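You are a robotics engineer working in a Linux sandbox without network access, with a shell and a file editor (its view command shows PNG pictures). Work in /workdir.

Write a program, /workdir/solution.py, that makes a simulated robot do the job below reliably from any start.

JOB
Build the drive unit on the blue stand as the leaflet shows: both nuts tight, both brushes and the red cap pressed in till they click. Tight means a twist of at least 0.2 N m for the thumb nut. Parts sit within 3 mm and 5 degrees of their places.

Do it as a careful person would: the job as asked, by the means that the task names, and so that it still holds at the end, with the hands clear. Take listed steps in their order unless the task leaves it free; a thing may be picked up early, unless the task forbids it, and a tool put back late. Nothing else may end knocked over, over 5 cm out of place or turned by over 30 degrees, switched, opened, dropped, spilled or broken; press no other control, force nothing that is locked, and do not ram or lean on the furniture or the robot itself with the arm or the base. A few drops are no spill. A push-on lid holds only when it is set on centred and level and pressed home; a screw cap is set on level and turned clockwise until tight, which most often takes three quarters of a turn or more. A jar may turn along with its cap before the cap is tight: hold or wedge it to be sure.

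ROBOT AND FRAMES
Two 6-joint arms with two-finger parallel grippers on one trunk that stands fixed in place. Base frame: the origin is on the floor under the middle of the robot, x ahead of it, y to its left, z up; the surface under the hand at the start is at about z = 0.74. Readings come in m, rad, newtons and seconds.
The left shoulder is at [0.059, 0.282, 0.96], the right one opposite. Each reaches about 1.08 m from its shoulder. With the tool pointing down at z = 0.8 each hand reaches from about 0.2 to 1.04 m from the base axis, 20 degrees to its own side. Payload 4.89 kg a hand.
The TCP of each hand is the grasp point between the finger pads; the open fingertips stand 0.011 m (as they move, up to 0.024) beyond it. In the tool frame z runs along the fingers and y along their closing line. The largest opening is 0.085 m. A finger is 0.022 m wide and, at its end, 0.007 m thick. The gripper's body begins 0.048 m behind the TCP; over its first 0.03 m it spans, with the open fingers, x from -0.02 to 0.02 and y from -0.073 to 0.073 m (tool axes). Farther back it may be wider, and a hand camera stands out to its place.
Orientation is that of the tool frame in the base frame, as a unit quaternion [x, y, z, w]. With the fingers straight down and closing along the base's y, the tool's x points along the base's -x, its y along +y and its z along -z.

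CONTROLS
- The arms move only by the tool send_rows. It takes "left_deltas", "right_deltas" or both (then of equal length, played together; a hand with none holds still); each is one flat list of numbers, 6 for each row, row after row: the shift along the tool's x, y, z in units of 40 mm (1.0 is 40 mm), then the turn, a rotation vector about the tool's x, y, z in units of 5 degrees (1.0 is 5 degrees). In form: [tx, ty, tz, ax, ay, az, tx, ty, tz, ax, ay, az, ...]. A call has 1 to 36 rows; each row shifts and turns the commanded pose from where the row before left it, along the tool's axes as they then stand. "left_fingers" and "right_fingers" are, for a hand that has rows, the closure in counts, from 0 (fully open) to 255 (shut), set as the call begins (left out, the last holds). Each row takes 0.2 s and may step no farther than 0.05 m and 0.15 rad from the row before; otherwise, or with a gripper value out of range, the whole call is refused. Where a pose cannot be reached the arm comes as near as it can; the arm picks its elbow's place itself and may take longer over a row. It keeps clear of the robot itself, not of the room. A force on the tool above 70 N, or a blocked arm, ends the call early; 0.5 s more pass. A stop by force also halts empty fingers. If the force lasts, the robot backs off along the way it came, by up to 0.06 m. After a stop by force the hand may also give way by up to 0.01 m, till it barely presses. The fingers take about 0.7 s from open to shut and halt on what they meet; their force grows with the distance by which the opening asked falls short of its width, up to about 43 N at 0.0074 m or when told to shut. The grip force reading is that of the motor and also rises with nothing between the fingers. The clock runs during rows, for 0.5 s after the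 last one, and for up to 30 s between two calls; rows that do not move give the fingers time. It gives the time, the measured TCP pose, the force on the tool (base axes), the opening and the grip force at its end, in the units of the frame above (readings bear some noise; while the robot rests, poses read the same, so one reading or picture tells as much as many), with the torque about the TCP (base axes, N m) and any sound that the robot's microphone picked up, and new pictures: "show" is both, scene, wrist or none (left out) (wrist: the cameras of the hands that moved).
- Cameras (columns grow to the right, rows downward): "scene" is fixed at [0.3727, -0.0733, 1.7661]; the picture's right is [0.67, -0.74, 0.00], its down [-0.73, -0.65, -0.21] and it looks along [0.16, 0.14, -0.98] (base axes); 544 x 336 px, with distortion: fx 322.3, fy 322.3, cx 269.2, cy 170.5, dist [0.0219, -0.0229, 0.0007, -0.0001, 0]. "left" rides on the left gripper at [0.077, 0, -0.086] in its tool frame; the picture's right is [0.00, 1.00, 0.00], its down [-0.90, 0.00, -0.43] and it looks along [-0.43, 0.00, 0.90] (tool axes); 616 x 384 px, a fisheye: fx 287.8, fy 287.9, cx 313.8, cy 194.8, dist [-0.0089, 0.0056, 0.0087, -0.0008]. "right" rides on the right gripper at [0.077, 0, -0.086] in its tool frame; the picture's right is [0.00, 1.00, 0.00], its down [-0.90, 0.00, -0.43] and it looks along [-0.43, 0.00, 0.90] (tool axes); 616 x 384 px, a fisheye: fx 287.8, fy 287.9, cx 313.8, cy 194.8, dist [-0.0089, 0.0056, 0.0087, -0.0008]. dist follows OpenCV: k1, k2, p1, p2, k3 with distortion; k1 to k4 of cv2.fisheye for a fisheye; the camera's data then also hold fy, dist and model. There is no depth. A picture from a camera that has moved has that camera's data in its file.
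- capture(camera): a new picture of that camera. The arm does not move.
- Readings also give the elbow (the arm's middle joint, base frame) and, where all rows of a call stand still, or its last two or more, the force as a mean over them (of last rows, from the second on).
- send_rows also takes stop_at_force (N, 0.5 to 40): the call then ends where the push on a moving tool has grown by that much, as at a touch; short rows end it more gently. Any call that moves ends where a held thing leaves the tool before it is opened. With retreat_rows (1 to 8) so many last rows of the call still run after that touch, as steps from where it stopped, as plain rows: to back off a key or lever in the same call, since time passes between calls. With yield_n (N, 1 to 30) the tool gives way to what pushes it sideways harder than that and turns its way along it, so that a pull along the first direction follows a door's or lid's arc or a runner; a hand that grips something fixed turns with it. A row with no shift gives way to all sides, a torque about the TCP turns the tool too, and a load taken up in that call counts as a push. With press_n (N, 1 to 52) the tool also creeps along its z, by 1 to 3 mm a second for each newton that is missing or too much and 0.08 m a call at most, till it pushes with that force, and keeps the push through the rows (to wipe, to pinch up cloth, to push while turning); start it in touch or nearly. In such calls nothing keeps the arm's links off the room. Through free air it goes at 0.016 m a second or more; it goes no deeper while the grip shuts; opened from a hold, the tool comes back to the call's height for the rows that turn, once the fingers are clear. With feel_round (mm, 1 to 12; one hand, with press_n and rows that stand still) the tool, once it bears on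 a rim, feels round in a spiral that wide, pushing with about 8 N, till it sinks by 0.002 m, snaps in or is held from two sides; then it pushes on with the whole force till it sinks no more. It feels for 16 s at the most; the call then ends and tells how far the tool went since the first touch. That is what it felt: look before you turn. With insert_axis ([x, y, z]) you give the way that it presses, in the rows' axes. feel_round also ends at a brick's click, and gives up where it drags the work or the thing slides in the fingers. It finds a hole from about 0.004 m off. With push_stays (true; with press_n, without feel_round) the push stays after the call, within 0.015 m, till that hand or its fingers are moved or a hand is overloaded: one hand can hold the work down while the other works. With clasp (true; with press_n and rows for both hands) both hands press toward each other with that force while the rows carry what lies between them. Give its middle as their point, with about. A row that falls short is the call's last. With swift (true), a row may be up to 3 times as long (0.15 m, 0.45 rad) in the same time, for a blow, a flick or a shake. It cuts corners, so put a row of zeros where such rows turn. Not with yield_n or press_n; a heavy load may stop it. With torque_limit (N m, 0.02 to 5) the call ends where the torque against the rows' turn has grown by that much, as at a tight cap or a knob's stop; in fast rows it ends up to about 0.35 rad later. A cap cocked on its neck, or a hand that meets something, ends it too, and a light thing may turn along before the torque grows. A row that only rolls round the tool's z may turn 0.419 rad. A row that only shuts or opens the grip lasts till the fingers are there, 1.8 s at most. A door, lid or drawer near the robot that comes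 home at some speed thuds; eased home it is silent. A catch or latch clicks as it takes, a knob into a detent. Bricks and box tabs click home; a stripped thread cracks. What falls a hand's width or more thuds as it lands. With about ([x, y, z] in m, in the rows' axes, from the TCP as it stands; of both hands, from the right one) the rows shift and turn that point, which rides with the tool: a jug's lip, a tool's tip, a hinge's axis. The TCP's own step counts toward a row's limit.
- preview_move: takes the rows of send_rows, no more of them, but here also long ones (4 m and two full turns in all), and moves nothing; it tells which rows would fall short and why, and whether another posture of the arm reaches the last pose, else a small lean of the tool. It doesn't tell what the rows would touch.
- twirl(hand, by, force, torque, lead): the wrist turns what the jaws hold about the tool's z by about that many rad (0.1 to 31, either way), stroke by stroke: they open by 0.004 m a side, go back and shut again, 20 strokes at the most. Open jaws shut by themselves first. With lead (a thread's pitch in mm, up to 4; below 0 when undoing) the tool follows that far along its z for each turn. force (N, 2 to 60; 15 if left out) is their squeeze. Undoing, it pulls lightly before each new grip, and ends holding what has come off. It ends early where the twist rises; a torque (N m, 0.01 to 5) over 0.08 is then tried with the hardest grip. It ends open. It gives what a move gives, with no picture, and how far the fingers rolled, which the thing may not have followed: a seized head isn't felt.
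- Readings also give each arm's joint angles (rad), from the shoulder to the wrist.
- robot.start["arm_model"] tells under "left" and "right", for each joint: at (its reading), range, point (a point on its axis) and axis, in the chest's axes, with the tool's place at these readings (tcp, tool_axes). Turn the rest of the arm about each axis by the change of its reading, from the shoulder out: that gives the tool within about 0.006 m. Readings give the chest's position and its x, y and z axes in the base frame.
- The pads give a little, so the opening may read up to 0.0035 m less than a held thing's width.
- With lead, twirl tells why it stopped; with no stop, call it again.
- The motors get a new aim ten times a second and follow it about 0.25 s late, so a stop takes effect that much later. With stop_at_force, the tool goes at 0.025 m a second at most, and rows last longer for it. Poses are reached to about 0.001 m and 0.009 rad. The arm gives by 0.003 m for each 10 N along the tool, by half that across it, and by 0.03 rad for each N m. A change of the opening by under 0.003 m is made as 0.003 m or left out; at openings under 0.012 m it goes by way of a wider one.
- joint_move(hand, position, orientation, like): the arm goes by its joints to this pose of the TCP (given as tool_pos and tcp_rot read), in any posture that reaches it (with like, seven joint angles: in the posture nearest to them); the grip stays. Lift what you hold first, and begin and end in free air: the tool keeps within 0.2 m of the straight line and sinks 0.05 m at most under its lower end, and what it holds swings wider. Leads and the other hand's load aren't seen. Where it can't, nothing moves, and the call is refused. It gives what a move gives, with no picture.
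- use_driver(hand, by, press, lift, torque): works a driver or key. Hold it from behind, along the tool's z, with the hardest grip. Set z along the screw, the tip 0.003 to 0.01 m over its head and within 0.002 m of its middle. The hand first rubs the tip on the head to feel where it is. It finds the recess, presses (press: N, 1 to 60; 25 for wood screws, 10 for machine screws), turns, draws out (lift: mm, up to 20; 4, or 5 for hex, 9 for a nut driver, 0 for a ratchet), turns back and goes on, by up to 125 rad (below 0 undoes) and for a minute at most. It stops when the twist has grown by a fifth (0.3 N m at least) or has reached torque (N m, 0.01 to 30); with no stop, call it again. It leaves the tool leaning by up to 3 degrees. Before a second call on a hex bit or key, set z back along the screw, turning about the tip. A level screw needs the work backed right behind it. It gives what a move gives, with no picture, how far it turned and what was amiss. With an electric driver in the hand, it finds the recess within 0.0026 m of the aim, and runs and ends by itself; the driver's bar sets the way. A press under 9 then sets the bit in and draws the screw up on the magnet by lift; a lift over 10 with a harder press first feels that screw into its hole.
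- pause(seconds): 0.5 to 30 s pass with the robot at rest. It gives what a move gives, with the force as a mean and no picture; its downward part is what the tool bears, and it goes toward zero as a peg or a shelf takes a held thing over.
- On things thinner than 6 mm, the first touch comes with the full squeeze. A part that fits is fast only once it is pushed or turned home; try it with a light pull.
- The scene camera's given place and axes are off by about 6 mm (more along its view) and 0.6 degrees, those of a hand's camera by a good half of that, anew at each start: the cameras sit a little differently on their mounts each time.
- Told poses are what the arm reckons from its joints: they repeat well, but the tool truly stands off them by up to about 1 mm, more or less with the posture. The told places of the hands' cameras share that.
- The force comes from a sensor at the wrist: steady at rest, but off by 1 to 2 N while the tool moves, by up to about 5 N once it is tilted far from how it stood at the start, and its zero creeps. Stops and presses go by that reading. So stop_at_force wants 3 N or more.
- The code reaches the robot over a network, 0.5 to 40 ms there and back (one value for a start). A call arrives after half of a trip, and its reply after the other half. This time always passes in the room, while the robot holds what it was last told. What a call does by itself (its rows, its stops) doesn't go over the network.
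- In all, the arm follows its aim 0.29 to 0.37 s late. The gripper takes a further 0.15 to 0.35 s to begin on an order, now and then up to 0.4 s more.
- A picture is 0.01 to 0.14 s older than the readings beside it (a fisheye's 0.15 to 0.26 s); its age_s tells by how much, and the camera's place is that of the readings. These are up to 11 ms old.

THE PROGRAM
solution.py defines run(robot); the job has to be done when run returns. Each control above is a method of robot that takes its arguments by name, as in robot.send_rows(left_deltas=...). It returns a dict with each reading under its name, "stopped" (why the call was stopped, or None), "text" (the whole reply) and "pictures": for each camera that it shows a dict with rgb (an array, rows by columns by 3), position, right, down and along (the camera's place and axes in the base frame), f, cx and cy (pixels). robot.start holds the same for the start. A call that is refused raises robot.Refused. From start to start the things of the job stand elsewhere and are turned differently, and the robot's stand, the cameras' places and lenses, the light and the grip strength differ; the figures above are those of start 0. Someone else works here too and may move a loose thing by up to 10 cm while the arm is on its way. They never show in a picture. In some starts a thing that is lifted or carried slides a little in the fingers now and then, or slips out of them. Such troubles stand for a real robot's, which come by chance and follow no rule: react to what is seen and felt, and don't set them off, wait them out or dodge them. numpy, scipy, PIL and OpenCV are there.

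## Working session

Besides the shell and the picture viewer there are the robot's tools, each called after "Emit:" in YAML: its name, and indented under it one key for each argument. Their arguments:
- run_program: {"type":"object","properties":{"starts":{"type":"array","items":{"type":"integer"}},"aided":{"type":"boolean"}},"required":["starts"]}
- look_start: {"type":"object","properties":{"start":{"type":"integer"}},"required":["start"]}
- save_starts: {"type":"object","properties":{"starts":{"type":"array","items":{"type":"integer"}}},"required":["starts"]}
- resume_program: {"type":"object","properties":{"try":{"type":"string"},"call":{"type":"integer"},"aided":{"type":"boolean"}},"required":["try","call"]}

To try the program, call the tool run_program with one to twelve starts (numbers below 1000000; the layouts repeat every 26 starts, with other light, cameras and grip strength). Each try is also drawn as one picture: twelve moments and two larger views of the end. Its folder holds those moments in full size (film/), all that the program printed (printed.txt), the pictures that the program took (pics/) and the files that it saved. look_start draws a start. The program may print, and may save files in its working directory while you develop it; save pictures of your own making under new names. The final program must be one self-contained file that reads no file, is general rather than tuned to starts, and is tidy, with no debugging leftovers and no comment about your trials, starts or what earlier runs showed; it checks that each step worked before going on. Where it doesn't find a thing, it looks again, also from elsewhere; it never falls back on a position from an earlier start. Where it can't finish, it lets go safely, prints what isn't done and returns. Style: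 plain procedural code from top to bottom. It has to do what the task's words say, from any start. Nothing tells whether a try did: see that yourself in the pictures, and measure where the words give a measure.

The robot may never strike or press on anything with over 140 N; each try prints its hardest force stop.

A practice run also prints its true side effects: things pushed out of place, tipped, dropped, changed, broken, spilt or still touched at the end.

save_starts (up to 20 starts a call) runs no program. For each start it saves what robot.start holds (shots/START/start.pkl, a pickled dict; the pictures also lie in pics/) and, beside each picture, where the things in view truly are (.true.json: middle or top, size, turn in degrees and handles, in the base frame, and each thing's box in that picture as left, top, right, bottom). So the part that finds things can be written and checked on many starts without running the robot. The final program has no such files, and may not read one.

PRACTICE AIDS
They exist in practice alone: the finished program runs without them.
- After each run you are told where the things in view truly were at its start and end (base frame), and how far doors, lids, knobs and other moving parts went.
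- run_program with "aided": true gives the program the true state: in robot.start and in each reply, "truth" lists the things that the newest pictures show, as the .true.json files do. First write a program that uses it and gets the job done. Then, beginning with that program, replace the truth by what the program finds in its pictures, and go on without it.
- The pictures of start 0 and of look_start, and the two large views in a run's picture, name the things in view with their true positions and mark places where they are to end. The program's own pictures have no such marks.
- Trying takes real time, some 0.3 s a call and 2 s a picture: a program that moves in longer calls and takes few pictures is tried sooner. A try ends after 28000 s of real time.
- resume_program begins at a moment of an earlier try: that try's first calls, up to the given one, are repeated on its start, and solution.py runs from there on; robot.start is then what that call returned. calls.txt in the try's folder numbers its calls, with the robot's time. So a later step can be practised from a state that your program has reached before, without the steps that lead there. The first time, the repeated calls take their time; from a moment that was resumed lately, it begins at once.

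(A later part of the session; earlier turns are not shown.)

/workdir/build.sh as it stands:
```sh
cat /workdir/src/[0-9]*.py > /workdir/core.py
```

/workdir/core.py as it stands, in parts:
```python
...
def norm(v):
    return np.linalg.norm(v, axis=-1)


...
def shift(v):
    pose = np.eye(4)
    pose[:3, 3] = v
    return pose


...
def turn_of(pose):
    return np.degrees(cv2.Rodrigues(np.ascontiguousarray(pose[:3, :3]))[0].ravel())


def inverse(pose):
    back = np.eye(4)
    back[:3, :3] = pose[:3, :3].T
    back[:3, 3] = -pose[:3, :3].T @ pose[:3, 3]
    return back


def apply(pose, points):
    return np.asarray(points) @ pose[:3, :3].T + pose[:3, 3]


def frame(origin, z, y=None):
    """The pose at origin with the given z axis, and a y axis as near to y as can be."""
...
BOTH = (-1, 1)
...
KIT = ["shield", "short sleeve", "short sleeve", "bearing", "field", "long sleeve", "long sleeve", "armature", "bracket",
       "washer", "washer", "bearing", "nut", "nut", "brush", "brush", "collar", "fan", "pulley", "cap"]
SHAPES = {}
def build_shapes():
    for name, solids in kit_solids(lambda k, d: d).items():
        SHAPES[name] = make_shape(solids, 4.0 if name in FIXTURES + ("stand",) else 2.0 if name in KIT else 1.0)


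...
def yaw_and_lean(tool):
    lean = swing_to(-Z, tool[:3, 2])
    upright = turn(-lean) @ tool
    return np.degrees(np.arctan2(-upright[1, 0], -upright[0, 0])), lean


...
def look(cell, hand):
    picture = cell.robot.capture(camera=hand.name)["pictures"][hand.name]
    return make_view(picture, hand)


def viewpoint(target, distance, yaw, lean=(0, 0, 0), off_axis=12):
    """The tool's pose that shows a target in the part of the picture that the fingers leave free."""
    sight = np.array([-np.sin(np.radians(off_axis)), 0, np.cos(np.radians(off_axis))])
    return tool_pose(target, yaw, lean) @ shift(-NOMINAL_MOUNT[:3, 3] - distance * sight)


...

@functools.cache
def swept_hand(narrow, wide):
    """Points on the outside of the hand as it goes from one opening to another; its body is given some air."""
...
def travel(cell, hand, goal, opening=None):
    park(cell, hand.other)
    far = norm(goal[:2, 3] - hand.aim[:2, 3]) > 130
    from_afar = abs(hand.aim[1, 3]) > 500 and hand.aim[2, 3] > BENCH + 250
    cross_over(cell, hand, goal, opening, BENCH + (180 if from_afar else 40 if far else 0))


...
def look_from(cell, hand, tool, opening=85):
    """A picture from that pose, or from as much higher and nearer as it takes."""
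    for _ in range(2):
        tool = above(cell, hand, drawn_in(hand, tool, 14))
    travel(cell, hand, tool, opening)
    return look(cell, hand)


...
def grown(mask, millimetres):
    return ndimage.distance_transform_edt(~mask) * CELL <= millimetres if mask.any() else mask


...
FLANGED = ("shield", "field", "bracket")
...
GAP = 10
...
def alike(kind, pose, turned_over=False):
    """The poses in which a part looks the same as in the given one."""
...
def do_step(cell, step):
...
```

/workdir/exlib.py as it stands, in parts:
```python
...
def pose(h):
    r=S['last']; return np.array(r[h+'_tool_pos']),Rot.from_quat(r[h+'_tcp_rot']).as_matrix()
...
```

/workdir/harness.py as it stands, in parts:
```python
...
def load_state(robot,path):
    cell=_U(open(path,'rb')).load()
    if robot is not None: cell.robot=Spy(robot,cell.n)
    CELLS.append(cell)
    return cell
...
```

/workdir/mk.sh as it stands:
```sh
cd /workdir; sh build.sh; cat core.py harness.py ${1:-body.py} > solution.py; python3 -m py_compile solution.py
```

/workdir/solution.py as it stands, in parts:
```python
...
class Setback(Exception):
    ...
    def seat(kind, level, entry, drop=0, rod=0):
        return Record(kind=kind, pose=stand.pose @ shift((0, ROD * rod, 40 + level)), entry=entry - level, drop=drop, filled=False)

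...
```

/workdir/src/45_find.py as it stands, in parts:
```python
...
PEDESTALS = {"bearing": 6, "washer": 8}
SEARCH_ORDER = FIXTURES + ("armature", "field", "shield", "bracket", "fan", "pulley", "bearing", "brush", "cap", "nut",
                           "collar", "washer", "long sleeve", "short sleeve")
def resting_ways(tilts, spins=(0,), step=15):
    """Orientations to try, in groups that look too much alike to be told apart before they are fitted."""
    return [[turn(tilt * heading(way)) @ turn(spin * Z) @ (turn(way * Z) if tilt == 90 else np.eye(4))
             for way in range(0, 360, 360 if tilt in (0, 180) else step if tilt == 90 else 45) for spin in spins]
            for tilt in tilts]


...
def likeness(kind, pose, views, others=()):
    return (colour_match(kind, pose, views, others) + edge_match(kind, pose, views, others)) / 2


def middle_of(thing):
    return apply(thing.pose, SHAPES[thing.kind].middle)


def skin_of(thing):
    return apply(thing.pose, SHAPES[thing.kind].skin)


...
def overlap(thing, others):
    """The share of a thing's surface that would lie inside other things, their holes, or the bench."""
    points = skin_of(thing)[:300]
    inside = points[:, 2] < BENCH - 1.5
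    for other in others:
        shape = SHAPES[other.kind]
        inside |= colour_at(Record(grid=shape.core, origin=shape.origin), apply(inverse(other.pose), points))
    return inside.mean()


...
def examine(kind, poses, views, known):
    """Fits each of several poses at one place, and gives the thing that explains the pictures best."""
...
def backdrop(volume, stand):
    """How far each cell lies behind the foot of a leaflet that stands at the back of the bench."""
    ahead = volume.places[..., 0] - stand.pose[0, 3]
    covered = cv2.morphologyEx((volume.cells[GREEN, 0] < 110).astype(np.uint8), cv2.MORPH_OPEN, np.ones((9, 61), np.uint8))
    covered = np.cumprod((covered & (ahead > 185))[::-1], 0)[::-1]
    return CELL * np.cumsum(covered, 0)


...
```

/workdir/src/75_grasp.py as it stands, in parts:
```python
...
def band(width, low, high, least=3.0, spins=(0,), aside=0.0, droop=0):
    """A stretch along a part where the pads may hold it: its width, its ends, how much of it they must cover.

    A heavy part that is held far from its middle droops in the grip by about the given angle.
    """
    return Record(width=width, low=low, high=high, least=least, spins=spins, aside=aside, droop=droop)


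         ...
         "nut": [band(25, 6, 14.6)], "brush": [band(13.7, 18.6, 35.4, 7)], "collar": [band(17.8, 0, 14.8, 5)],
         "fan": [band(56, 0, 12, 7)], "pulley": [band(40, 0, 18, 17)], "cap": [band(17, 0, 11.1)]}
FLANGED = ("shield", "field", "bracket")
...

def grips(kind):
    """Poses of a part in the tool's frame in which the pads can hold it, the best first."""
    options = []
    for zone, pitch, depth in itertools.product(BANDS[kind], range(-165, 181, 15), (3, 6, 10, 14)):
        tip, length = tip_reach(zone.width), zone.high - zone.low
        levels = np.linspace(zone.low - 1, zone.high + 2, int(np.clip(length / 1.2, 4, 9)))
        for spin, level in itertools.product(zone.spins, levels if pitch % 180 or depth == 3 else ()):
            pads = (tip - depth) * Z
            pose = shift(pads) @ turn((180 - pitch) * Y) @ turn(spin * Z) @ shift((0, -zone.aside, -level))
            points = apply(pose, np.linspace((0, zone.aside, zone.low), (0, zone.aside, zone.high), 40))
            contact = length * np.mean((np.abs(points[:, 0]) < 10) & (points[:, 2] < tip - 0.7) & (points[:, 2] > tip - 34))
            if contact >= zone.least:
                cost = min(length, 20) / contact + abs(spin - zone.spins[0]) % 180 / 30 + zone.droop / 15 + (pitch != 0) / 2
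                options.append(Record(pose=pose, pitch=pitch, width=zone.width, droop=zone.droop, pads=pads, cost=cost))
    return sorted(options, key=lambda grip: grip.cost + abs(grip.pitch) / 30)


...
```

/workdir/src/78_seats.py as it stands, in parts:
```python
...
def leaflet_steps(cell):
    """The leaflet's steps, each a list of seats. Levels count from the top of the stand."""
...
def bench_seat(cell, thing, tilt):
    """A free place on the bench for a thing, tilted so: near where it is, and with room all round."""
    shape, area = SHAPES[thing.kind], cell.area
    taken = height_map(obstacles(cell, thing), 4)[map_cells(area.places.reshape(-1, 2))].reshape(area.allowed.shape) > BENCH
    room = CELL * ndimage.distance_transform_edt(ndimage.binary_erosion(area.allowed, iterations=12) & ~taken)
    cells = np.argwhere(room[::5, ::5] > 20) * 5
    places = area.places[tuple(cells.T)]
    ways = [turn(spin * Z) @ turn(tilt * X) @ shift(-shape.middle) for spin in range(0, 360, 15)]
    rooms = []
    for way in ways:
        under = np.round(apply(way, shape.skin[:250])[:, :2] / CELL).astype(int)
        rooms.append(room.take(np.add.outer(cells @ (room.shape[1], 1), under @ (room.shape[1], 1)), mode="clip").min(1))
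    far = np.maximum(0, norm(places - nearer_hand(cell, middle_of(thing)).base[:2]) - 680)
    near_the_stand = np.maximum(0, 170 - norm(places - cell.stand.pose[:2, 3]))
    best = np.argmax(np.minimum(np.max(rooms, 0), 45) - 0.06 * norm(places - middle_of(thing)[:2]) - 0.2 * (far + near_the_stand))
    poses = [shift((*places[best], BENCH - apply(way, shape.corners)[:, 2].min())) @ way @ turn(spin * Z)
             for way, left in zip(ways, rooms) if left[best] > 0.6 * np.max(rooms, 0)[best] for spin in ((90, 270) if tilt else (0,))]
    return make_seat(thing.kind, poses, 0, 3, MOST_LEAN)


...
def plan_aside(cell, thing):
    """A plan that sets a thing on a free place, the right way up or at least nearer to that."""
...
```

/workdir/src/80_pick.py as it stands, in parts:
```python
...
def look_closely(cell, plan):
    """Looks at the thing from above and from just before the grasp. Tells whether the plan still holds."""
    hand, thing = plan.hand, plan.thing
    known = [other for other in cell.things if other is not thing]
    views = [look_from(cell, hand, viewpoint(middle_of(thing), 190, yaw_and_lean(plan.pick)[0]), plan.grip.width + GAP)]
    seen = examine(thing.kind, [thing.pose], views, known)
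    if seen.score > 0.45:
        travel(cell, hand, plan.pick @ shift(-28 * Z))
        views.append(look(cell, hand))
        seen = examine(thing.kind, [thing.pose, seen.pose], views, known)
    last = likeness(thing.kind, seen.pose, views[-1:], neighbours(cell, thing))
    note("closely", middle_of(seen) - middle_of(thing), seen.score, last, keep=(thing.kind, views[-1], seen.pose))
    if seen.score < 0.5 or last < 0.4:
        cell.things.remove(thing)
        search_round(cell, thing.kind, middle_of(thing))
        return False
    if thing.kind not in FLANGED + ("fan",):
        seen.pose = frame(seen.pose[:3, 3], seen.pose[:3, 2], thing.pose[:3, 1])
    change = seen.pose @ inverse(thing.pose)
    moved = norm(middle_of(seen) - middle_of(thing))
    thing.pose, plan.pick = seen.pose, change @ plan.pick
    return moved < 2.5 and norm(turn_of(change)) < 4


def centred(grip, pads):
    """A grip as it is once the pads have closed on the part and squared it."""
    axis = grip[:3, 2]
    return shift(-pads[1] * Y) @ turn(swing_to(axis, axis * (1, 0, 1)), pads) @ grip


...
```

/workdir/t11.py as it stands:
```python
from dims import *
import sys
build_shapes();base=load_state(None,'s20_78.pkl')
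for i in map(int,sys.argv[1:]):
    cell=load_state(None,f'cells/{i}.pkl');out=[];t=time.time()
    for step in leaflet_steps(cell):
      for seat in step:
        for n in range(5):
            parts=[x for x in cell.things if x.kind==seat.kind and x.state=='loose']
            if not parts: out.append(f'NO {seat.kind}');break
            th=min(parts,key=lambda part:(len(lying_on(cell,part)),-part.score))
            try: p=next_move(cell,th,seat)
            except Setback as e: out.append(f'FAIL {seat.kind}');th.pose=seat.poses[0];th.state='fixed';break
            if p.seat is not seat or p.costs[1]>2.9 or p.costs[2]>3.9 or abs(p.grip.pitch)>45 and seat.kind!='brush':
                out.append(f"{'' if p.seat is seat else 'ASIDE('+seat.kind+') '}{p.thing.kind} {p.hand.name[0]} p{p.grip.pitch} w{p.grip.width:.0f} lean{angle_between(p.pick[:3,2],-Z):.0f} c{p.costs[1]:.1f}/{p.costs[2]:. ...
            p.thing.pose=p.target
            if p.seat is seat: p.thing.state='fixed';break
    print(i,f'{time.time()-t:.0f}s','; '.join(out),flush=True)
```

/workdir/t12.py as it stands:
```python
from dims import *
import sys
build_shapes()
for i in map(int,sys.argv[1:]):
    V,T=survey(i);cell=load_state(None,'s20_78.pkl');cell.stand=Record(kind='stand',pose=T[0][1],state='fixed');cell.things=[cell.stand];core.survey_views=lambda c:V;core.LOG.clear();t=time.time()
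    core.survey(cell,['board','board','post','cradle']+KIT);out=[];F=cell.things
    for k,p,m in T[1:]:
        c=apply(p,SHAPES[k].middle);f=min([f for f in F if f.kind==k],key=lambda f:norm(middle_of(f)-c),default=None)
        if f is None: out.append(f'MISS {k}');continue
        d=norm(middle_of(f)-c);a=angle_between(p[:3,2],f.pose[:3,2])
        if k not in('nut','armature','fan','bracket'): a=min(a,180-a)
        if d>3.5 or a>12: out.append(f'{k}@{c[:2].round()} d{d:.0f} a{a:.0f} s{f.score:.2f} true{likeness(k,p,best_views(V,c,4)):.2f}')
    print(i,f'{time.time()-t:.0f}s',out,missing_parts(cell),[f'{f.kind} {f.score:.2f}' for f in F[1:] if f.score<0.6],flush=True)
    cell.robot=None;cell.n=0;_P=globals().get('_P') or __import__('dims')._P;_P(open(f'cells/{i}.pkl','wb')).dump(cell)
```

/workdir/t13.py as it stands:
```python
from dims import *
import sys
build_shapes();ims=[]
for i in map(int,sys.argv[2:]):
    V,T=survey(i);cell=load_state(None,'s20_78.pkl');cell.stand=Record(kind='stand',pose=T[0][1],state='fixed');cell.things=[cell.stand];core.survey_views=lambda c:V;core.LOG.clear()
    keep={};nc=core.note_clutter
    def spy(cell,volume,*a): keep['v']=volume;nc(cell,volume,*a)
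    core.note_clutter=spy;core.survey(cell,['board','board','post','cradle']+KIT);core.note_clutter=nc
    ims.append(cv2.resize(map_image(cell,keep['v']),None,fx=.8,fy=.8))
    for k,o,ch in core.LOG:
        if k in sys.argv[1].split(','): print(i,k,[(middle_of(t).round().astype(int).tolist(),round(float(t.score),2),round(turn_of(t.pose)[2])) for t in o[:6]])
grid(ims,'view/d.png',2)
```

View /workdir/view/d.png

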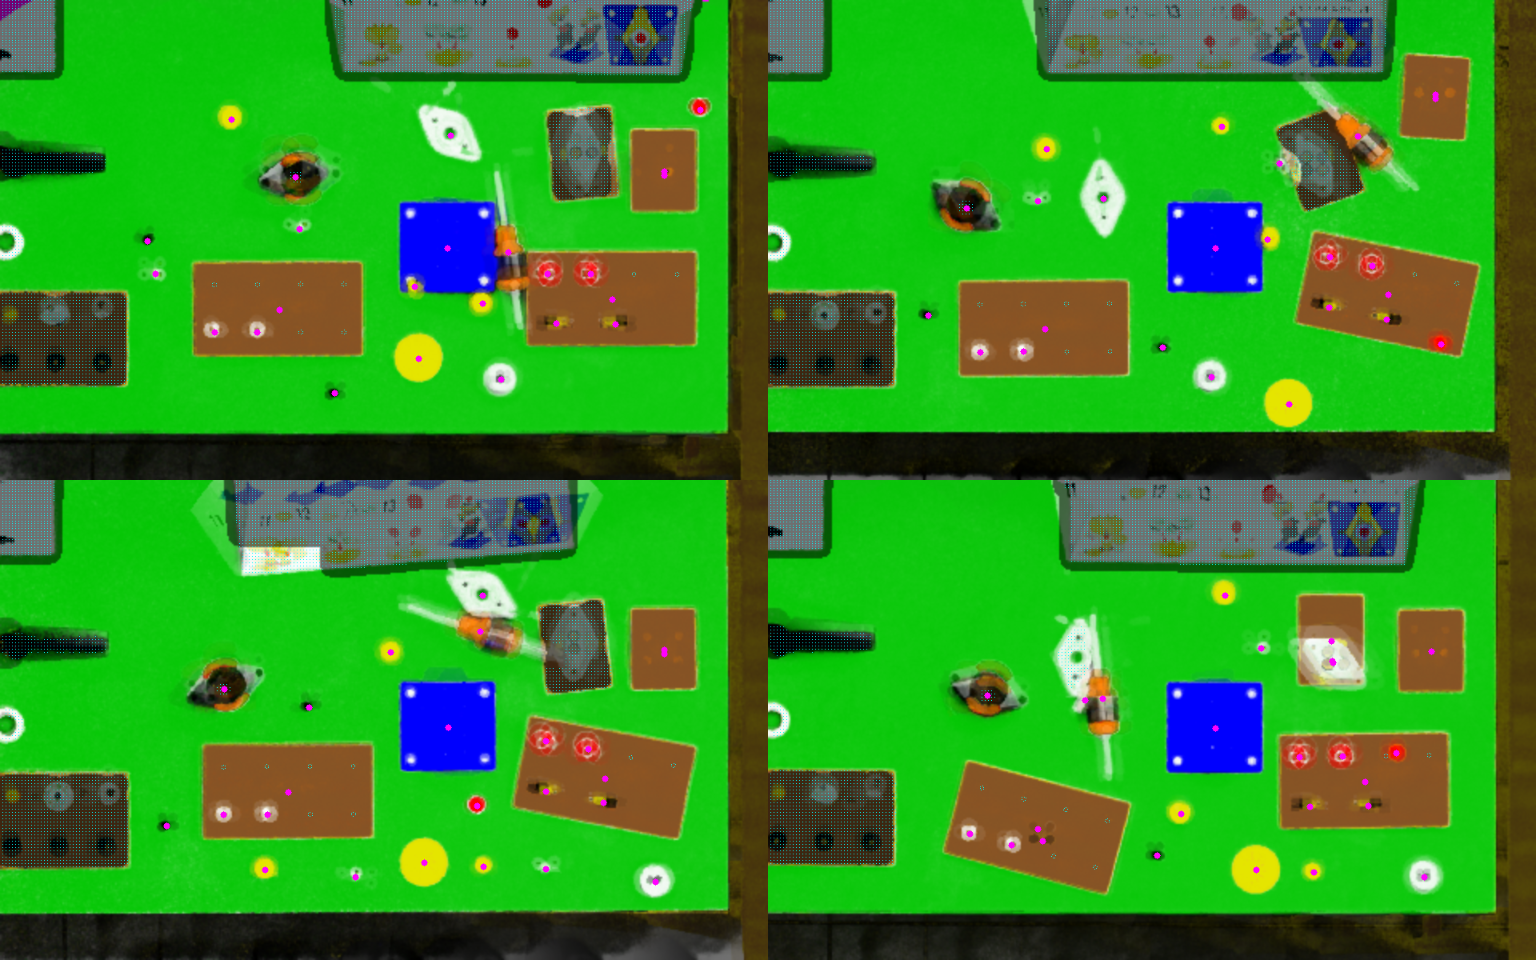

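```bash
cd /workdir && python3 - <<'E'
p='/workdir/src/45_find.py';s=open(p).read()
s=s.replace('''    points = skin_of(thing)[:300]
''','''    shape = SHAPES[thing.kind]
    points = apply(thing.pose, np.vstack([shape.skin[:200], (shape.skin - 2 * shape.normals)[:200]]))
''').replace("The share of a thing's surface that","The share of a thing that")
s=s.replace('"field", "shield", "bracket", "fan"','"field", "bracket", "shield", "fan"').replace("ahead > 185","ahead > 160")
open(p,'w').write(s)
p='/workdir/src/80_pick.py';s=open(p).read()
old=s[s.index("    views = [look_from(cell, hand, viewpoint(middle_of(thing), 190"):s.index("    last = likeness(")]
s=s.replace(old,'''    over = viewpoint(middle_of(thing), 180, yaw_and_lean(plan.pick)[0])
    views = [look_from(cell, hand, over @ shift(70 * side * Y), plan.grip.width + GAP) for side in BOTH]
    seen = examine(thing.kind, [thing.pose], views, known)
    if seen.score < 0.8 and SHAPES[thing.kind].radius < 17:
        ways = [way for ways in resting_ways([0, 90, 180], step=30) for way in ways]
        seen = examine(thing.kind, [seen.pose] + [shift(middle_of(seen)) @ way @ shift(-SHAPES[thing.kind].middle) for way in ways],
                       views, known)
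    if seen.score > 0.45 and near_alike(seen, thing):
        travel(cell, hand, plan.pick @ shift(-28 * Z))
        views.append(look(cell, hand))
        seen = examine(thing.kind, [seen.pose], views, known)
''')
old=s[s.index('    if thing.kind not in FLANGED + ("fan",):\n        seen.pose'):s.index("def centred")]
s=s.replace(old,'''    holds = near_alike(seen, thing) and len(views) > 2
    plan.pick = seen.pose @ inverse(thing.pose) @ plan.pick
    thing.pose, thing.score = seen.pose, seen.score
    return holds


def near_alike(seen, thing):
    """Turns what was seen to the most like of its equal poses, and tells whether it then agrees with the thing."""
    seen.pose = max(alike(seen.kind, seen.pose, True), key=lambda pose: np.sum(pose[:3, :3] * thing.pose[:3, :3]))
    if seen.kind not in FLANGED:
        seen.pose = frame(seen.pose[:3, 3], seen.pose[:3, 2], (seen if seen.kind == "fan" else thing).pose[:3, 1])
    return norm(middle_of(seen) - middle_of(thing)) < 2.5 and norm(turn_of(seen.pose @ inverse(thing.pose))) < 5


''')
open(p,'w').write(s)
E
sh build.sh; (python3 t12.py 3 9 > /tmp/a.txt 2>&1 & sleep 2; python3 t12.py 5 14 > /tmp/b.txt 2>&1; wait); sort -n /tmp/a.txt /tmp/b.txt;  (python3 t11.py $(seq 0 2 25) > /tmp/a.txt 2>&1 & sleep 2; python3 t11.py $(seq 1 2 25) > /tmp/b.txt 2>&1; wait); sort -n /tmp/a.txt /tmp/b.txt
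```

```text
3 22s [] [] ['cradle 0.56']
5 21s [] [] ['cradle 0.56']
9 29s [] [] ['shield 0.57']
14 26s [] [] ['cradle 0.55']
                                                                   ~~~~~~~^^^
           ~~~~~~~~~^^^^^^^^^^^^^^
           ~~~~~~~~~~^^^^^^^^^^^^^^^^^^
    here, there = relief(others, middle_of(thing)), relief(others, targets[0][:3, 3])
    plan = plan_aside(cell, in_the_way) if in_the_way is not thing else None
    plan = plan_move(cell, thing, bench_seat(cell, thing, tilt))
    try: p=next_move(cell,th,seat)
  File "/workdir/core.py", line 1274, in plan_move
  File "/workdir/core.py", line 1383, in plan_aside
  File "/workdir/core.py", line 1394, in next_move
  File "/workdir/t11.py", line 12, in <module>
0 15s armature l p-75 w24 lean14 c0.5/2.2; ASIDE(nut) nut l p-15 w25 lean15 c0.8/0.5; FAIL pulley
IndexError: index 0 is out of bounds for axis 0 with size 0
Traceback (most recent call last):
1 16s armature l p-75 w9 lean14 c0.5/0.8; collar r p75 w18 lean15 c6.5/4.2; FAIL pulley
2 15s armature r p75 w9 lean17 c1.9/0.8; FAIL pulley
3 18s armature r p-60 w9 lean30 c1.7/0.8; ASIDE(nut) nut l p-15 w25 lean15 c0.5/0.5; collar l p-15 w18 lean32 c2.9/2.0; FAIL pulley
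4 35s ASIDE(short sleeve) short sleeve l p-90 w13 lean0 c0.1/0.0; ASIDE(short sleeve) short sleeve l p-90 w13 lean0 c0.0/0.0; ASIDE(short sleeve) short sleeve l p-90 w13 lean0 c0.0/0.0; ASIDE(short sleeve) short sleeve l p-90 w13 lean0 c0.0/0.0; ASIDE(short sleeve) short sleeve l p-90 w13 lean0 c0.0/0.0; ASIDE(short sleeve) short sleeve l p-90 w13 lean0 c0.0/0.0; ASIDE(short sleeve) short sleeve l p-90 w13 lean0 c0.0/0.0; ASIDE(short sleeve) short sleeve l p-90 w13 lean0 c0.0/0.0; ASIDE(short sleeve) short sleeve l p-90 w13 lean0 c0.0/0.0; ASIDE(short sleeve) short sleeve l p-90 w13 lean0 c0.0/0.0; armature r p-75 w9 lean15 c0.5/0.8; FAIL pulley
5 14s armature r p-75 w9 lean13 c0.5/0.8; FAIL pulley
6 35s armature r p75 w24 lean14 c0.5/2.2; ASIDE(long sleeve) long sleeve l p-90 w13 lean0 c0.1/0.0; ASIDE(long sleeve) long sleeve l p-90 w13 lean0 c0.0/0.0; ASIDE(long sleeve) long sleeve l p-90 w13 lean0 c0.0/0.0; ASIDE(long sleeve) long sleeve l p-90 w13 lean0 c0.0/0.0; ASIDE(long sleeve) long sleeve l p-90 w13 lean0 c0.0/0.0; ASIDE(long sleeve) long sleeve l p-90 w13 lean0 c0.0/0.0; ASIDE(long sleeve) long sleeve l p-90 w13 lean0 c0.0/0.0; ASIDE(long sleeve) long sleeve l p-90 w13 lean0 c0.0/0.0; ASIDE(long sleeve) long sleeve l p-90 w13 lean0 c0.0/0.0; ASIDE(long sleeve) long sleeve l p-90 w13 lean0 c0.0/0.0; collar l p-75 w18 lean2 c2.2/4.9; FAIL pulley
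7 26s short sleeve l p-45 w13 lean45 c7.7/3.1; armature l p-75 w24 lean15 c0.5/2.1; ASIDE(nut) fan l p0 w56 lean0 c0.0/0.0; ASIDE(nut) fan l p0 w56 lean0 c0.0/0.0; ASIDE(nut) fan l p0 w56 lean0 c0.0/0.0; ASIDE(nut) fan l p0 w56 lean0 c0.0/0.0; ASIDE(nut) fan l p0 w56 lean0 c0.0/0.0; ASIDE(nut) fan l p0 w56 lean0 c0.0/0.0; ASIDE(nut) fan l p0 w56 lean0 c0.0/0.0; ASIDE(nut) fan l p0 w56 lean0 c0.0/0.0; ASIDE(nut) fan l p0 w56 lean0 c0.0/0.0; ASIDE(nut) fan l p0 w56 lean0 c0.0/0.0; FAIL pulley
8 17s ASIDE(bearing) bearing l p90 w30 lean20 c8.1/0.0; ASIDE(bearing) bearing r p-45 w30 lean45 c1.5/1.7; armature l p-75 w9 lean13 c0.7/0.8; FAIL pulley
9 25s ASIDE(shield) armature l p-90 w39 lean1 c0.5/0.0; armature l p-75 w24 lean15 c0.5/2.2; ASIDE(long sleeve) long sleeve l p-90 w13 lean0 c0.0/0.0; ASIDE(long sleeve) long sleeve l p-90 w13 lean0 c0.0/0.0; ASIDE(long sleeve) long sleeve l p-90 w13 lean0 c0.0/0.0; ASIDE(long sleeve) long sleeve l p-90 w13 lean0 c0.0/0.0; ASIDE(long sleeve) long sleeve l p-90 w13 lean0 c0.0/0.0; FAIL pulley
10 30s armature r p-75 w24 lean11 c0.4/2.2; FAIL long sleeve; ASIDE(long sleeve) long sleeve l p-90 w13 lean0 c0.0/0.0; ASIDE(long sleeve) long sleeve l p-90 w13 lean0 c0.0/0.0; ASIDE(long sleeve) long sleeve l p-90 w13 lean0 c0.0/0.0; ASIDE(long sleeve) long sleeve l p-90 w13 lean0 c0.0/0.0; ASIDE(long sleeve) long sleeve l p-90 w13 lean0 c0.0/0.0; FAIL pulley
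11 18s armature r p75 w24 lean23 c0.8/2.2; FAIL long sleeve; FAIL pulley
12 17s FAIL armature; FAIL nut; collar l p75 w18 lean15 c0.8/4.5; FAIL pulley
13 14s armature l p75 w9 lean25 c2.0/0.9; nut l p0 w25 lean0 c6.1/0.0; FAIL pulley; cap l p75 w17 lean15 c1.2/4.1
14 14s ASIDE(shield) bracket r p0 w56 lean2 c0.2/0.0; ASIDE(shield) armature r p-90 w24 lean1 c0.6/1.1; armature r p-90 w9 lean0 c0.1/1.4; FAIL pulley
15 15s armature r p-90 w24 lean2 c0.7/2.6; FAIL pulley
17 42s ASIDE(armature) armature r p-90 w39 lean1 c0.2/0.2; armature r p-75 w9 lean15 c0.6/0.8; ASIDE(long sleeve) long sleeve l p-90 w13 lean0 c1.0/0.0; ASIDE(long sleeve) long sleeve l p-90 w13 lean0 c0.0/0.0; ASIDE(long sleeve) long sleeve l p-90 w13 lean0 c0.0/0.0; ASIDE(long sleeve) long sleeve l p-90 w13 lean0 c0.0/0.0; ASIDE(long sleeve) long sleeve l p-90 w13 lean0 c0.0/0.0; ASIDE(long sleeve) long sleeve l p-90 w13 lean0 c0.0/0.0; ASIDE(long sleeve) long sleeve l p-90 w13 lean0 c0.0/0.0; ASIDE(long sleeve) long sleeve l p-90 w13 lean0 c0.0/0.0; ASIDE(long sleeve) long sleeve l p-90 w13 lean0 c0.0/0.0; ASIDE(long sleeve) long sleeve l p-90 w13 lean0 c0.0/0.0; FAIL pulley
19 19s armature r p-75 w24 lean13 c7.3/2.2; FAIL nut; FAIL pulley
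21 40s armature r p-75 w24 lean12 c0.5/2.2; ASIDE(long sleeve) long sleeve l p-90 w13 lean0 c0.0/0.0; ASIDE(long sleeve) long sleeve l p-90 w13 lean0 c0.0/0.0; ASIDE(long sleeve) long sleeve l p-90 w13 lean0 c0.0/0.0; ASIDE(long sleeve) long sleeve l p-90 w13 lean0 c0.0/0.0; ASIDE(long sleeve) long sleeve l p-90 w13 lean0 c0.0/0.0; ASIDE(long sleeve) long sleeve l p-90 w13 lean0 c0.0/0.0; ASIDE(long sleeve) long sleeve l p-90 w13 lean0 c0.0/0.0; ASIDE(long sleeve) long sleeve l p-90 w13 lean0 c0.0/0.0; ASIDE(long sleeve) long sleeve l p-90 w13 lean0 c0.0/0.0; ASIDE(long sleeve) long sleeve l p-90 w13 lean0 c0.0/0.0; ASIDE(nut) nut l p-30 w25 lean30 c2.7/1.0; FAIL pulley
23 13s ASIDE(armature) bracket l p0 w56 lean14 c1.4/0.0; armature l p75 w9 lean15 c0.6/0.8; ASIDE(nut) nut l p-30 w25 lean30 c1.1/1.1; FAIL pulley
25 15s armature l p-75 w9 lean13 c1.0/0.8; ASIDE(nut) nut r p-45 w25 lean45 c3.2/1.6; ASIDE(pulley) cap l p0 w17 lean0 c0.0/0.0; FAIL pulley
```

```bash
cd /workdir && python3 - <<'E'
p='/workdir/src/75_grasp.py';s=open(p).read()
s=s.replace('band(40, 0, 18, 17)','band(40, 0, 18)').replace("(3, 6, 10, 14)):","(-3, -1, 1, 3, 5.5, 8, 11, 14)):").replace("def grips(kind):","@functools.cache\ndef grips(kind):")
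s=s.replace("int(np.clip(length / 1.2, 4, 9))","int(np.clip(length + 2, 4, 10 if length < 20 else 7))")
open(p,'w').write(s)
p='/workdir/src/78_seats.py';s=open(p).read()
s=s.replace("    best = np.argmax(np.minimum(np.max(rooms, 0), 45) - 0.06 * norm(places - middle_of(thing)[:2]) - 0.2 * (far + near_the_stand))",
"    most = np.max(rooms, 0)\n    best = np.argmin(1200 / np.clip(most, 1, 45) + 0.06 * norm(places - middle_of(thing)[:2]) + 0.2 * (far + near_the_stand))")
s=s.replace("if left[best] > 0.6 * np.max(rooms, 0)[best]","if left[best] >= 0.6 * most[best]")
s+='''def crowds_the_stand(cell, thing):
    """So near the stand that the hand could not get at it once the unit has grown."""
    return thing.kind in KIT[1:] and thing.state == "loose" and norm((middle_of(thing) - cell.stand.pose[:3, 3])[:2]) < 88


'''
open(p,'w').write(s)
p='/workdir/t11.py';s=open(p).read()
s=s.replace("    for step in leaflet_steps(cell):","""    for th in [x for x in cell.things if crowds_the_stand(cell,x)]:
        p=plan_aside(cell,th);out.append(f'CLEAR {th.kind} {(middle_of(th)-cell.stand.pose[:3,3])[:2].round()} '+(f'p{p.grip.pitch} w{p.grip.width:.0f} c{p.costs[1]:.1f}' if p else 'FAIL'))
        if p: th.pose=p.target
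    for step in leaflet_steps(cell):""").replace("for n in range(5):","for n in range(4):").replace("f'FAIL {seat.kind}'","f'FAIL {seat.kind} {middle_of(th).round()}'").replace("abs(p.grip.pitch)>45 and seat.kind!='brush'","abs(p.grip.pitch)>45 and seat.kind not in('brush','armature')")
open(p,'w').write(s)
E
cat > all11.sh <<'E'
cd /workdir; sh build.sh; (python3 t11.py $(seq 0 2 25) > /tmp/a.txt 2>&1 & sleep 2; python3 t11.py $(seq 1 2 25) > /tmp/b.txt 2>&1; wait); sort -s -n /tmp/a.txt /tmp/b.txt
E
sh all11.sh
```

```text
0 16s CLEAR armature [-16.  84.] p-90 w39 c0.0; ASIDE(nut) nut l p-15 w25 lean15 c0.7/0.5
1 17s collar r p75 w18 lean18 c2.8/4.4
2 16s CLEAR long sleeve [-1. 53.] p0 w13 c0.1
3 16s CLEAR armature [ -5. -75.] p-90 w24 c0.0; CLEAR nut [-70. -43.] p0 w25 c0.5; CLEAR collar [-49.  41.] p0 w18 c2.8
4 15s CLEAR short sleeve [15. 81.] p-90 w13 c0.1; short sleeve l p75 w13 lean15 c0.5/4.1
5 15s CLEAR nut [ 11. -65.] p-15 w25 c1.2
6 18s long sleeve l p75 w13 lean15 c1.2/4.1; collar r p60 w18 lean17 c1.1/4.4
7 27s CLEAR cap [32. 56.] p0 w17 c0.1; CLEAR long sleeve [ 77. -20.] p0 w13 c0.0; CLEAR short sleeve [ 41. -34.] p30 w13 c2.7; ASIDE(nut) fan l p0 w56 lean0 c0.0/0.0; ASIDE(nut) fan l p0 w56 lean0 c0.0/0.0; ASIDE(nut) fan l p0 w56 lean0 c0.0/0.0; ASIDE(nut) fan l p0 w56 lean0 c0.0/0.0; ASIDE(nut) fan l p0 w56 lean0 c0.0/0.0; ASIDE(nut) fan l p0 w56 lean0 c0.0/0.0; ASIDE(nut) fan l p0 w56 lean0 c0.0/0.0; ASIDE(nut) fan l p0 w56 lean0 c0.0/0.0
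8 31s ASIDE(bearing) bearing l p90 w30 lean20 c8.1/0.0; ASIDE(bearing) bearing r p-45 w30 lean45 c1.5/1.7
9 20s ASIDE(shield) armature l p-90 w39 lean1 c0.0/0.0; long sleeve l p-75 w13 lean15 c0.5/4.1
10 21s CLEAR long sleeve [-5. 34.] p30 w13 c2.7; long sleeve l p-75 w13 lean15 c0.5/4.1
11 20s CLEAR long sleeve [-28. -34.] p-30 w13 c2.7; CLEAR short sleeve [-22.  42.] p0 w13 c0.6
12 17s CLEAR armature [ 12. -40.] p-90 w39 c5.4; FAIL nut [533. 414. 747.]; collar l p75 w18 lean15 c0.8/4.6
13 17s CLEAR armature [ 4. 51.] p90 w39 c4.4; CLEAR cap [-19. -77.] p-90 w17 c0.1; CLEAR short sleeve [ 73. -14.] p0 w13 c0.5; cap l p-75 w17 lean15 c0.5/4.1
14 17s ASIDE(shield) bracket r p0 w56 lean2 c0.2/0.0; ASIDE(shield) armature r p90 w24 lean1 c0.7/1.1
15 17s 
16 17s ASIDE(shield) armature r p-90 w39 lean30 c3.6/0.1; long sleeve r p75 w13 lean15 c0.6/4.5
17 19s CLEAR long sleeve [ 74. -45.] p-90 w13 c0.0; ASIDE(armature) armature r p-90 w39 lean1 c0.2/0.1; long sleeve l p75 w13 lean15 c0.5/4.1
18 12s short sleeve r p-75 w13 lean15 c1.0/5.6; short sleeve r p75 w13 lean15 c0.5/4.3; FAIL bracket [ 663. -216.  766.]
19 17s CLEAR nut [-35.  34.] p-30 w25 c2.7; armature r p-90 w9 lean31 c4.6/1.4
20 13s 
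21 17s CLEAR nut [-0. 42.] p0 w25 c0.7; long sleeve l p60 w13 lean30 c1.0/3.6
22 15s CLEAR collar [ 22. -78.] p-45 w18 c1.1
23 20s CLEAR nut [ 9. 58.] p0 w25 c0.1; ASIDE(armature) bracket l p0 w56 lean14 c1.4/0.0
24 19s CLEAR collar [-70.  -6.] p0 w18 c1.5; CLEAR long sleeve [-33.  78.] p-90 w13 c0.1; short sleeve l p60 w13 lean30 c1.1/3.7; long sleeve r p75 w13 lean15 c0.5/4.1
25 16s CLEAR nut [ 12. -40.] p0 w25 c0.7
```

```bash
cd /workdir
cat > body.py <<'E'
def run(robot):
    build_shapes();cell=load_state(robot,'/workdir/runs/016_start20/state_195.pkl');cell.plan=None;cell.upset=False
    cell.steps=leaflet_steps(cell)
    for step in cell.steps:
        for seat in step:
            for t in cell.things:
                if t.state=='fixed' and t.kind==seat.kind and norm(t.pose[:3,3]-seat.poses[0][:3,3])<3: seat.part=t;t.pose=seat.poses[0]
    for step in cell.steps[:6]: do_step(cell,step)
E
sh mk.sh
```

```text
(no output)
```

Emit:
resume_program:
  try: "016_start20"
  call: 195
  aided: true

```text
start 20: the program ran to its end; ended at 598 s after 114 calls; force stops 0; side effects: none; picture: runs/017_start20/film.png
truly, at the start (base frame, m): end shield middle [0.653, 0.159, 0.803], turned -3.0 degrees; field stack middle [0.719, 0.3, 0.763], turned -50.0 degrees; motor armature middle [0.703, -0.194, 0.76], turned 84.0 degrees; brush bracket middle [0.743, -0.087, 0.757], turned 173.0 degrees; ball bearing middle [0.587, -0.136, 0.759], turned -98.0 degrees; short sleeve middle [0.535, -0.07, 0.753], turned -72.0 degrees; long sleeve middle [0.547, 0.338, 0.757], turned 141.0 degrees; thick washer middle [0.507, 0.281, 0.758], turned -90.0 degrees; ball bearing middle [0.579, -0.19, 0.759], turned -98.0 degrees; short sleeve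 middle [0.456, 0.081, 0.753], turned 70.0 degrees; long sleeve middle [0.637, 0.247, 0.757], turned 122.0 degrees; thick washer middle [0.507, 0.227, 0.758], turned -90.0 degrees; shaft collar middle [0.406, 0.123, 0.747], turned 47.0 degrees; cooling fan middle [0.716, 0.015, 0.746], turned 131.0 degrees; belt pulley middle [0.421, -0.084, 0.749], turned -159.0 degrees; thumb nut middle [0.42, 0.263, 0.747], turned 86.0 degrees
truly, at the end (base frame, m): end shield middle [0.615, 0.0, 0.843], turned -89.0 degrees; field stack middle [0.615, -0.001, 0.83], turned -89.0 degrees; motor armature middle [0.615, 0.0, 0.848], turned 101.0 degrees; brush bracket middle [0.615, 0.0, 0.878], turned 90.0 degrees; ball bearing middle [0.615, 0.0, 0.892], turned -100.0 degrees; short sleeve middle [0.576, 0.0, 0.801], turned -124.0 degrees; long sleeve middle [0.654, 0.0, 0.862], turned 152.0 degrees; thick washer middle [0.576, 0.0, 0.889], turned -89.0 degrees; ball bearing middle [0.579, -0.188, 0.759], turned -93.0 degrees; short sleeve middle [0.655, 0.001, 0.801], turned 14.0 degrees; long sleeve middle [0.576, 0.0, 0.862], turned 123.0 degrees; thick washer middle [0.654, 0.001, 0.889], turned -90.0 degrees; shaft collar middle [0.406, 0.123, 0.747], turned 47.0 degrees; cooling fan middle [0.716, 0.015, 0.746], turned 131.0 degrees; belt pulley middle [0.421, -0.084, 0.749], turned -159.0 degrees; thumb nut middle [0.42, 0.263, 0.747], turned 86.0 degrees
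.02 o12.7 
   inhand [-0.37  0.06  0.01] [ 0.09 -0.03 -0.02] 0 0.49 #13
   pin rod's end [-0.6  -0.04] 0.74 #14
   before [-0.02  0.13 63.88]
   advanced [ 0.34 -0.07  0.18] F[ 0.4 -0.2  1.2] Tz-0.01 o12.7 ['stopped in row 19  FORCE']
   after [-0.04  0.09 -0.41] 0.71 0.13 #15
   pin rod's end [-0.95  0.02] 0.73 #16
== state 235: long sleeve (array([-0.38, -0.11, -0.5 ]), 0) 183s
   PLAN bracket right -30 56.50 [1.5  0.67 1.02] True
   closely [-0.8  -0.14  0.61] 0.68 0.61 #17
   grasp  F[ 0.  -1.2  0.1] Tz0.01 o58.1 
   inhand [-0.45  0.5  -0.03] [ 0.43  0.03 -0.05] 0 0.46 #18
   pin rod's end [-1.12 -0.26] 0.73 #19
   before [-0.73  0.66 72.98]
   advanced [0.07 0.76 0.98] F[-1.7 -0.6 -0.5] Tz0.01 o58.1 ['stopped in row 21  FORCE']
   after [0.06 0.19 0.84] 0.65 0.57 #20
   pin rod's end [-1.   -0.11] 0.71 #21
== state 254: bracket (array([ 0.62, -0.18,  0.2 ]), 0) 259s
   PLAN bearing right 0 30 [2.11 0.   0.3 ] True
   closely [-0.07  0.3   0.  ] 0.81 0.73 #22
   grasp  F[-0.4 -0.7  0.8] Tz0.00 o29.5 
   inhand [-0.28  0.46  0.19] [0.04 0.24 0.01] 0 0.54 #23
   pin rod's end [-1.1   1.14] 0.72 #24
   before [-0.66  0.88 66.31]
   advanced [-0.26  0.48  4.81] F[ 0.4 -0.8  0.7] Tz-0.01 o29.5 
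   after [0.08 0.38 0.42] 0.80 -0.03 #25
   pin rod's end [-0.94  1.55] 0.72 #26
   pin shaft's end [-1.76  0.54] 0.67 #27
== state 272: bearing (array([-0.38, -0.18,  0.5 ]), 0) 323s
   PLAN washer left 0 18 [1.   0.5  0.72] True
   closely [-0.12  0.67 -0.  ] 0.87 0.74 #28
   grasp  F[-0.4 -0.3  0.2] Tz0.01 o18.0 
   inhand [-0.02  0.18  0.02] [0.   0.27 0.01] 0 0.74 #29
   pin rod's end [-0.59  0.84] 0.62 #30
   pin rod's end [ 0.19 -0.54] 0.82 #31
   pin shaft's end [-3.22  0.76] 0.63 #32
   before [-0.59  1.24 22.38]
   advanced [-0.29  0.74  2.88] F[ 0.  -0.2  0.3] Tz0.02 o18.0 
   after [0.03 0.15 1.32] 0.38 0.15 #33
   pin rod's end [-0.54  0.78] 0.67 #34
   pin rod's end [ 0.58 -0.21] 0.66 #35
   pin shaft's end [-3.48  0.69] 0.61 #36
== state 291: washer (array([-0.38,  0.74,  0.8 ]), 0) 373s
   PLAN washer left 0 18 [1.   0.5  0.72] True
   closely [-0.14  0.24  0.  ] 0.86 0.74 #37
   grasp  F[ 0.2 -0.1 -0.1] Tz0.00 o18.0 
   inhand [-0.23  0.18  0.01] [ 0.01  0.53 -0.02] 0 0.55 #38
   pin rod's end [-0.43  0.2 ] 0.64 #39
   before [-0.33 -0.39 22.19]
   advanced [-0.23 -0.19  3.89] F[-0.3 -0.2  0.4] Tz0.00 o18.0 
   after [ 0.01 -0.08  0.15] 0.45 0.12 #40
   pin rod's end [-0.59  0.15] 0.63 #41
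== state 309: washer (array([-0.38, -0.11,  0.8 ]), 0) 420s
```

```bash
cd /workdir && cut -c1-200 runs/017_start20/printed.txt | head -90
```

```text
   PLAN long sleeve left 0 12.90 [0.79 0.   1.51] True
   closely [-0.23  0.15  0.  ] 0.79 0.62 #0
   grasp  F[0.1 0.3 0.1] Tz0.01 o12.7 
   inhand [-0.23 -0.01  0.02] [-0.05  0.41 -0.02] 0 0.33 #1
   pin rod's end [-1.24  0.82] 0.75 #2
   pin rod's end [-0.14 -0.24] 0.71 #3
   pin shaft's end [-1.78  0.56] 0.63 #4
   inhand [ 0.04 -0.01  0.02] [-0.04  0.27 -0.01] 0 0.31 #5
   pin rod's end [-0.45 -0.54] 0.80 #6
   pin shaft's end [-1.77  0.55] 0.58 #7
   before [-0.63  0.18 63.87]
   advanced [0.37 0.08 0.17] F[-0.3  0.2  1. ] Tz0.02 o12.7 ['stopped in row 19  FORCE']
   after [ 0.06 -0.13  0.02] 0.72 0.55 #8
   pin rod's end [-0.66  0.77] 0.65 #9
   pin rod's end [-0.27 -0.42] 0.80 #10
   pin shaft's end [-1.46  0.94] 0.56 #11
== state 217: long sleeve (array([-0.38, -0.26, -0.5 ]), 0) 137s
   PLAN long sleeve left 0 12.90 [0.79 0.   1.51] True
   closely [-0.21  0.1   0.  ] 0.78 0.59 #12
   grasp  F[-0.2  0.2  0.5] Tz0.02 o12.7 
   inhand [-0.37  0.06  0.01] [ 0.09 -0.03 -0.02] 0 0.49 #13
   pin rod's end [-0.6  -0.04] 0.74 #14
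   before [-0.02  0.13 63.88]
   advanced [ 0.34 -0.07  0.18] F[ 0.4 -0.2  1.2] Tz-0.01 o12.7 ['stopped in row 19  FORCE']
   after [-0.04  0.09 -0.41] 0.71 0.13 #15
   pin rod's end [-0.95  0.02] 0.73 #16
== state 235: long sleeve (array([-0.38, -0.11, -0.5 ]), 0) 183s
   PLAN bracket right -30 56.50 [1.5  0.67 1.02] True
   closely [-0.8  -0.14  0.61] 0.68 0.61 #17
   grasp  F[ 0.  -1.2  0.1] Tz0.01 o58.1 
   inhand [-0.45  0.5  -0.03] [ 0.43  0.03 -0.05] 0 0.46 #18
   pin rod's end [-1.12 -0.26] 0.73 #19
   before [-0.73  0.66 72.98]
   advanced [0.07 0.76 0.98] F[-1.7 -0.6 -0.5] Tz0.01 o58.1 ['stopped in row 21  FORCE']
   after [0.06 0.19 0.84] 0.65 0.57 #20
   pin rod's end [-1.   -0.11] 0.71 #21
== state 254: bracket (array([ 0.62, -0.18,  0.2 ]), 0) 259s
   PLAN bearing right 0 30 [2.11 0.   0.3 ] True
   closely [-0.07  0.3   0.  ] 0.81 0.73 #22
   grasp  F[-0.4 -0.7  0.8] Tz0.00 o29.5 
   inhand [-0.28  0.46  0.19] [0.04 0.24 0.01] 0 0.54 #23
   pin rod's end [-1.1   1.14] 0.72 #24
   before [-0.66  0.88 66.31]
   advanced [-0.26  0.48  4.81] F[ 0.4 -0.8  0.7] Tz-0.01 o29.5 
   after [0.08 0.38 0.42] 0.80 -0.03 #25
   pin rod's end [-0.94  1.55] 0.72 #26
   pin shaft's end [-1.76  0.54] 0.67 #27
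== state 272: bearing (array([-0.38, -0.18,  0.5 ]), 0) 323s
   PLAN washer left 0 18 [1.   0.5  0.72] True
   closely [-0.12  0.67 -0.  ] 0.87 0.74 #28
   grasp  F[-0.4 -0.3  0.2] Tz0.01 o18.0 
   inhand [-0.02  0.18  0.02] [0.   0.27 0.01] 0 0.74 #29
   pin rod's end [-0.59  0.84] 0.62 #30
   pin rod's end [ 0.19 -0.54] 0.82 #31
   pin shaft's end [-3.22  0.76] 0.63 #32
   before [-0.59  1.24 22.38]
   advanced [-0.29  0.74  2.88] F[ 0.  -0.2  0.3] Tz0.02 o18.0 
   after [0.03 0.15 1.32] 0.38 0.15 #33
   pin rod's end [-0.54  0.78] 0.67 #34
   pin rod's end [ 0.58 -0.21] 0.66 #35
   pin shaft's end [-3.48  0.69] 0.61 #36
== state 291: washer (array([-0.38,  0.74,  0.8 ]), 0) 373s
   PLAN washer left 0 18 [1.   0.5  0.72] True
   closely [-0.14  0.24  0.  ] 0.86 0.74 #37
   grasp  F[ 0.2 -0.1 -0.1] Tz0.00 o18.0 
   inhand [-0.23  0.18  0.01] [ 0.01  0.53 -0.02] 0 0.55 #38
   pin rod's end [-0.43  0.2 ] 0.64 #39
   before [-0.33 -0.39 22.19]
   advanced [-0.23 -0.19  3.89] F[-0.3 -0.2  0.4] Tz0.00 o18.0 
   after [ 0.01 -0.08  0.15] 0.45 0.12 #40
   pin rod's end [-0.59  0.15] 0.63 #41
== state 309: washer (array([-0.38, -0.11,  0.8 ]), 0) 420s
```

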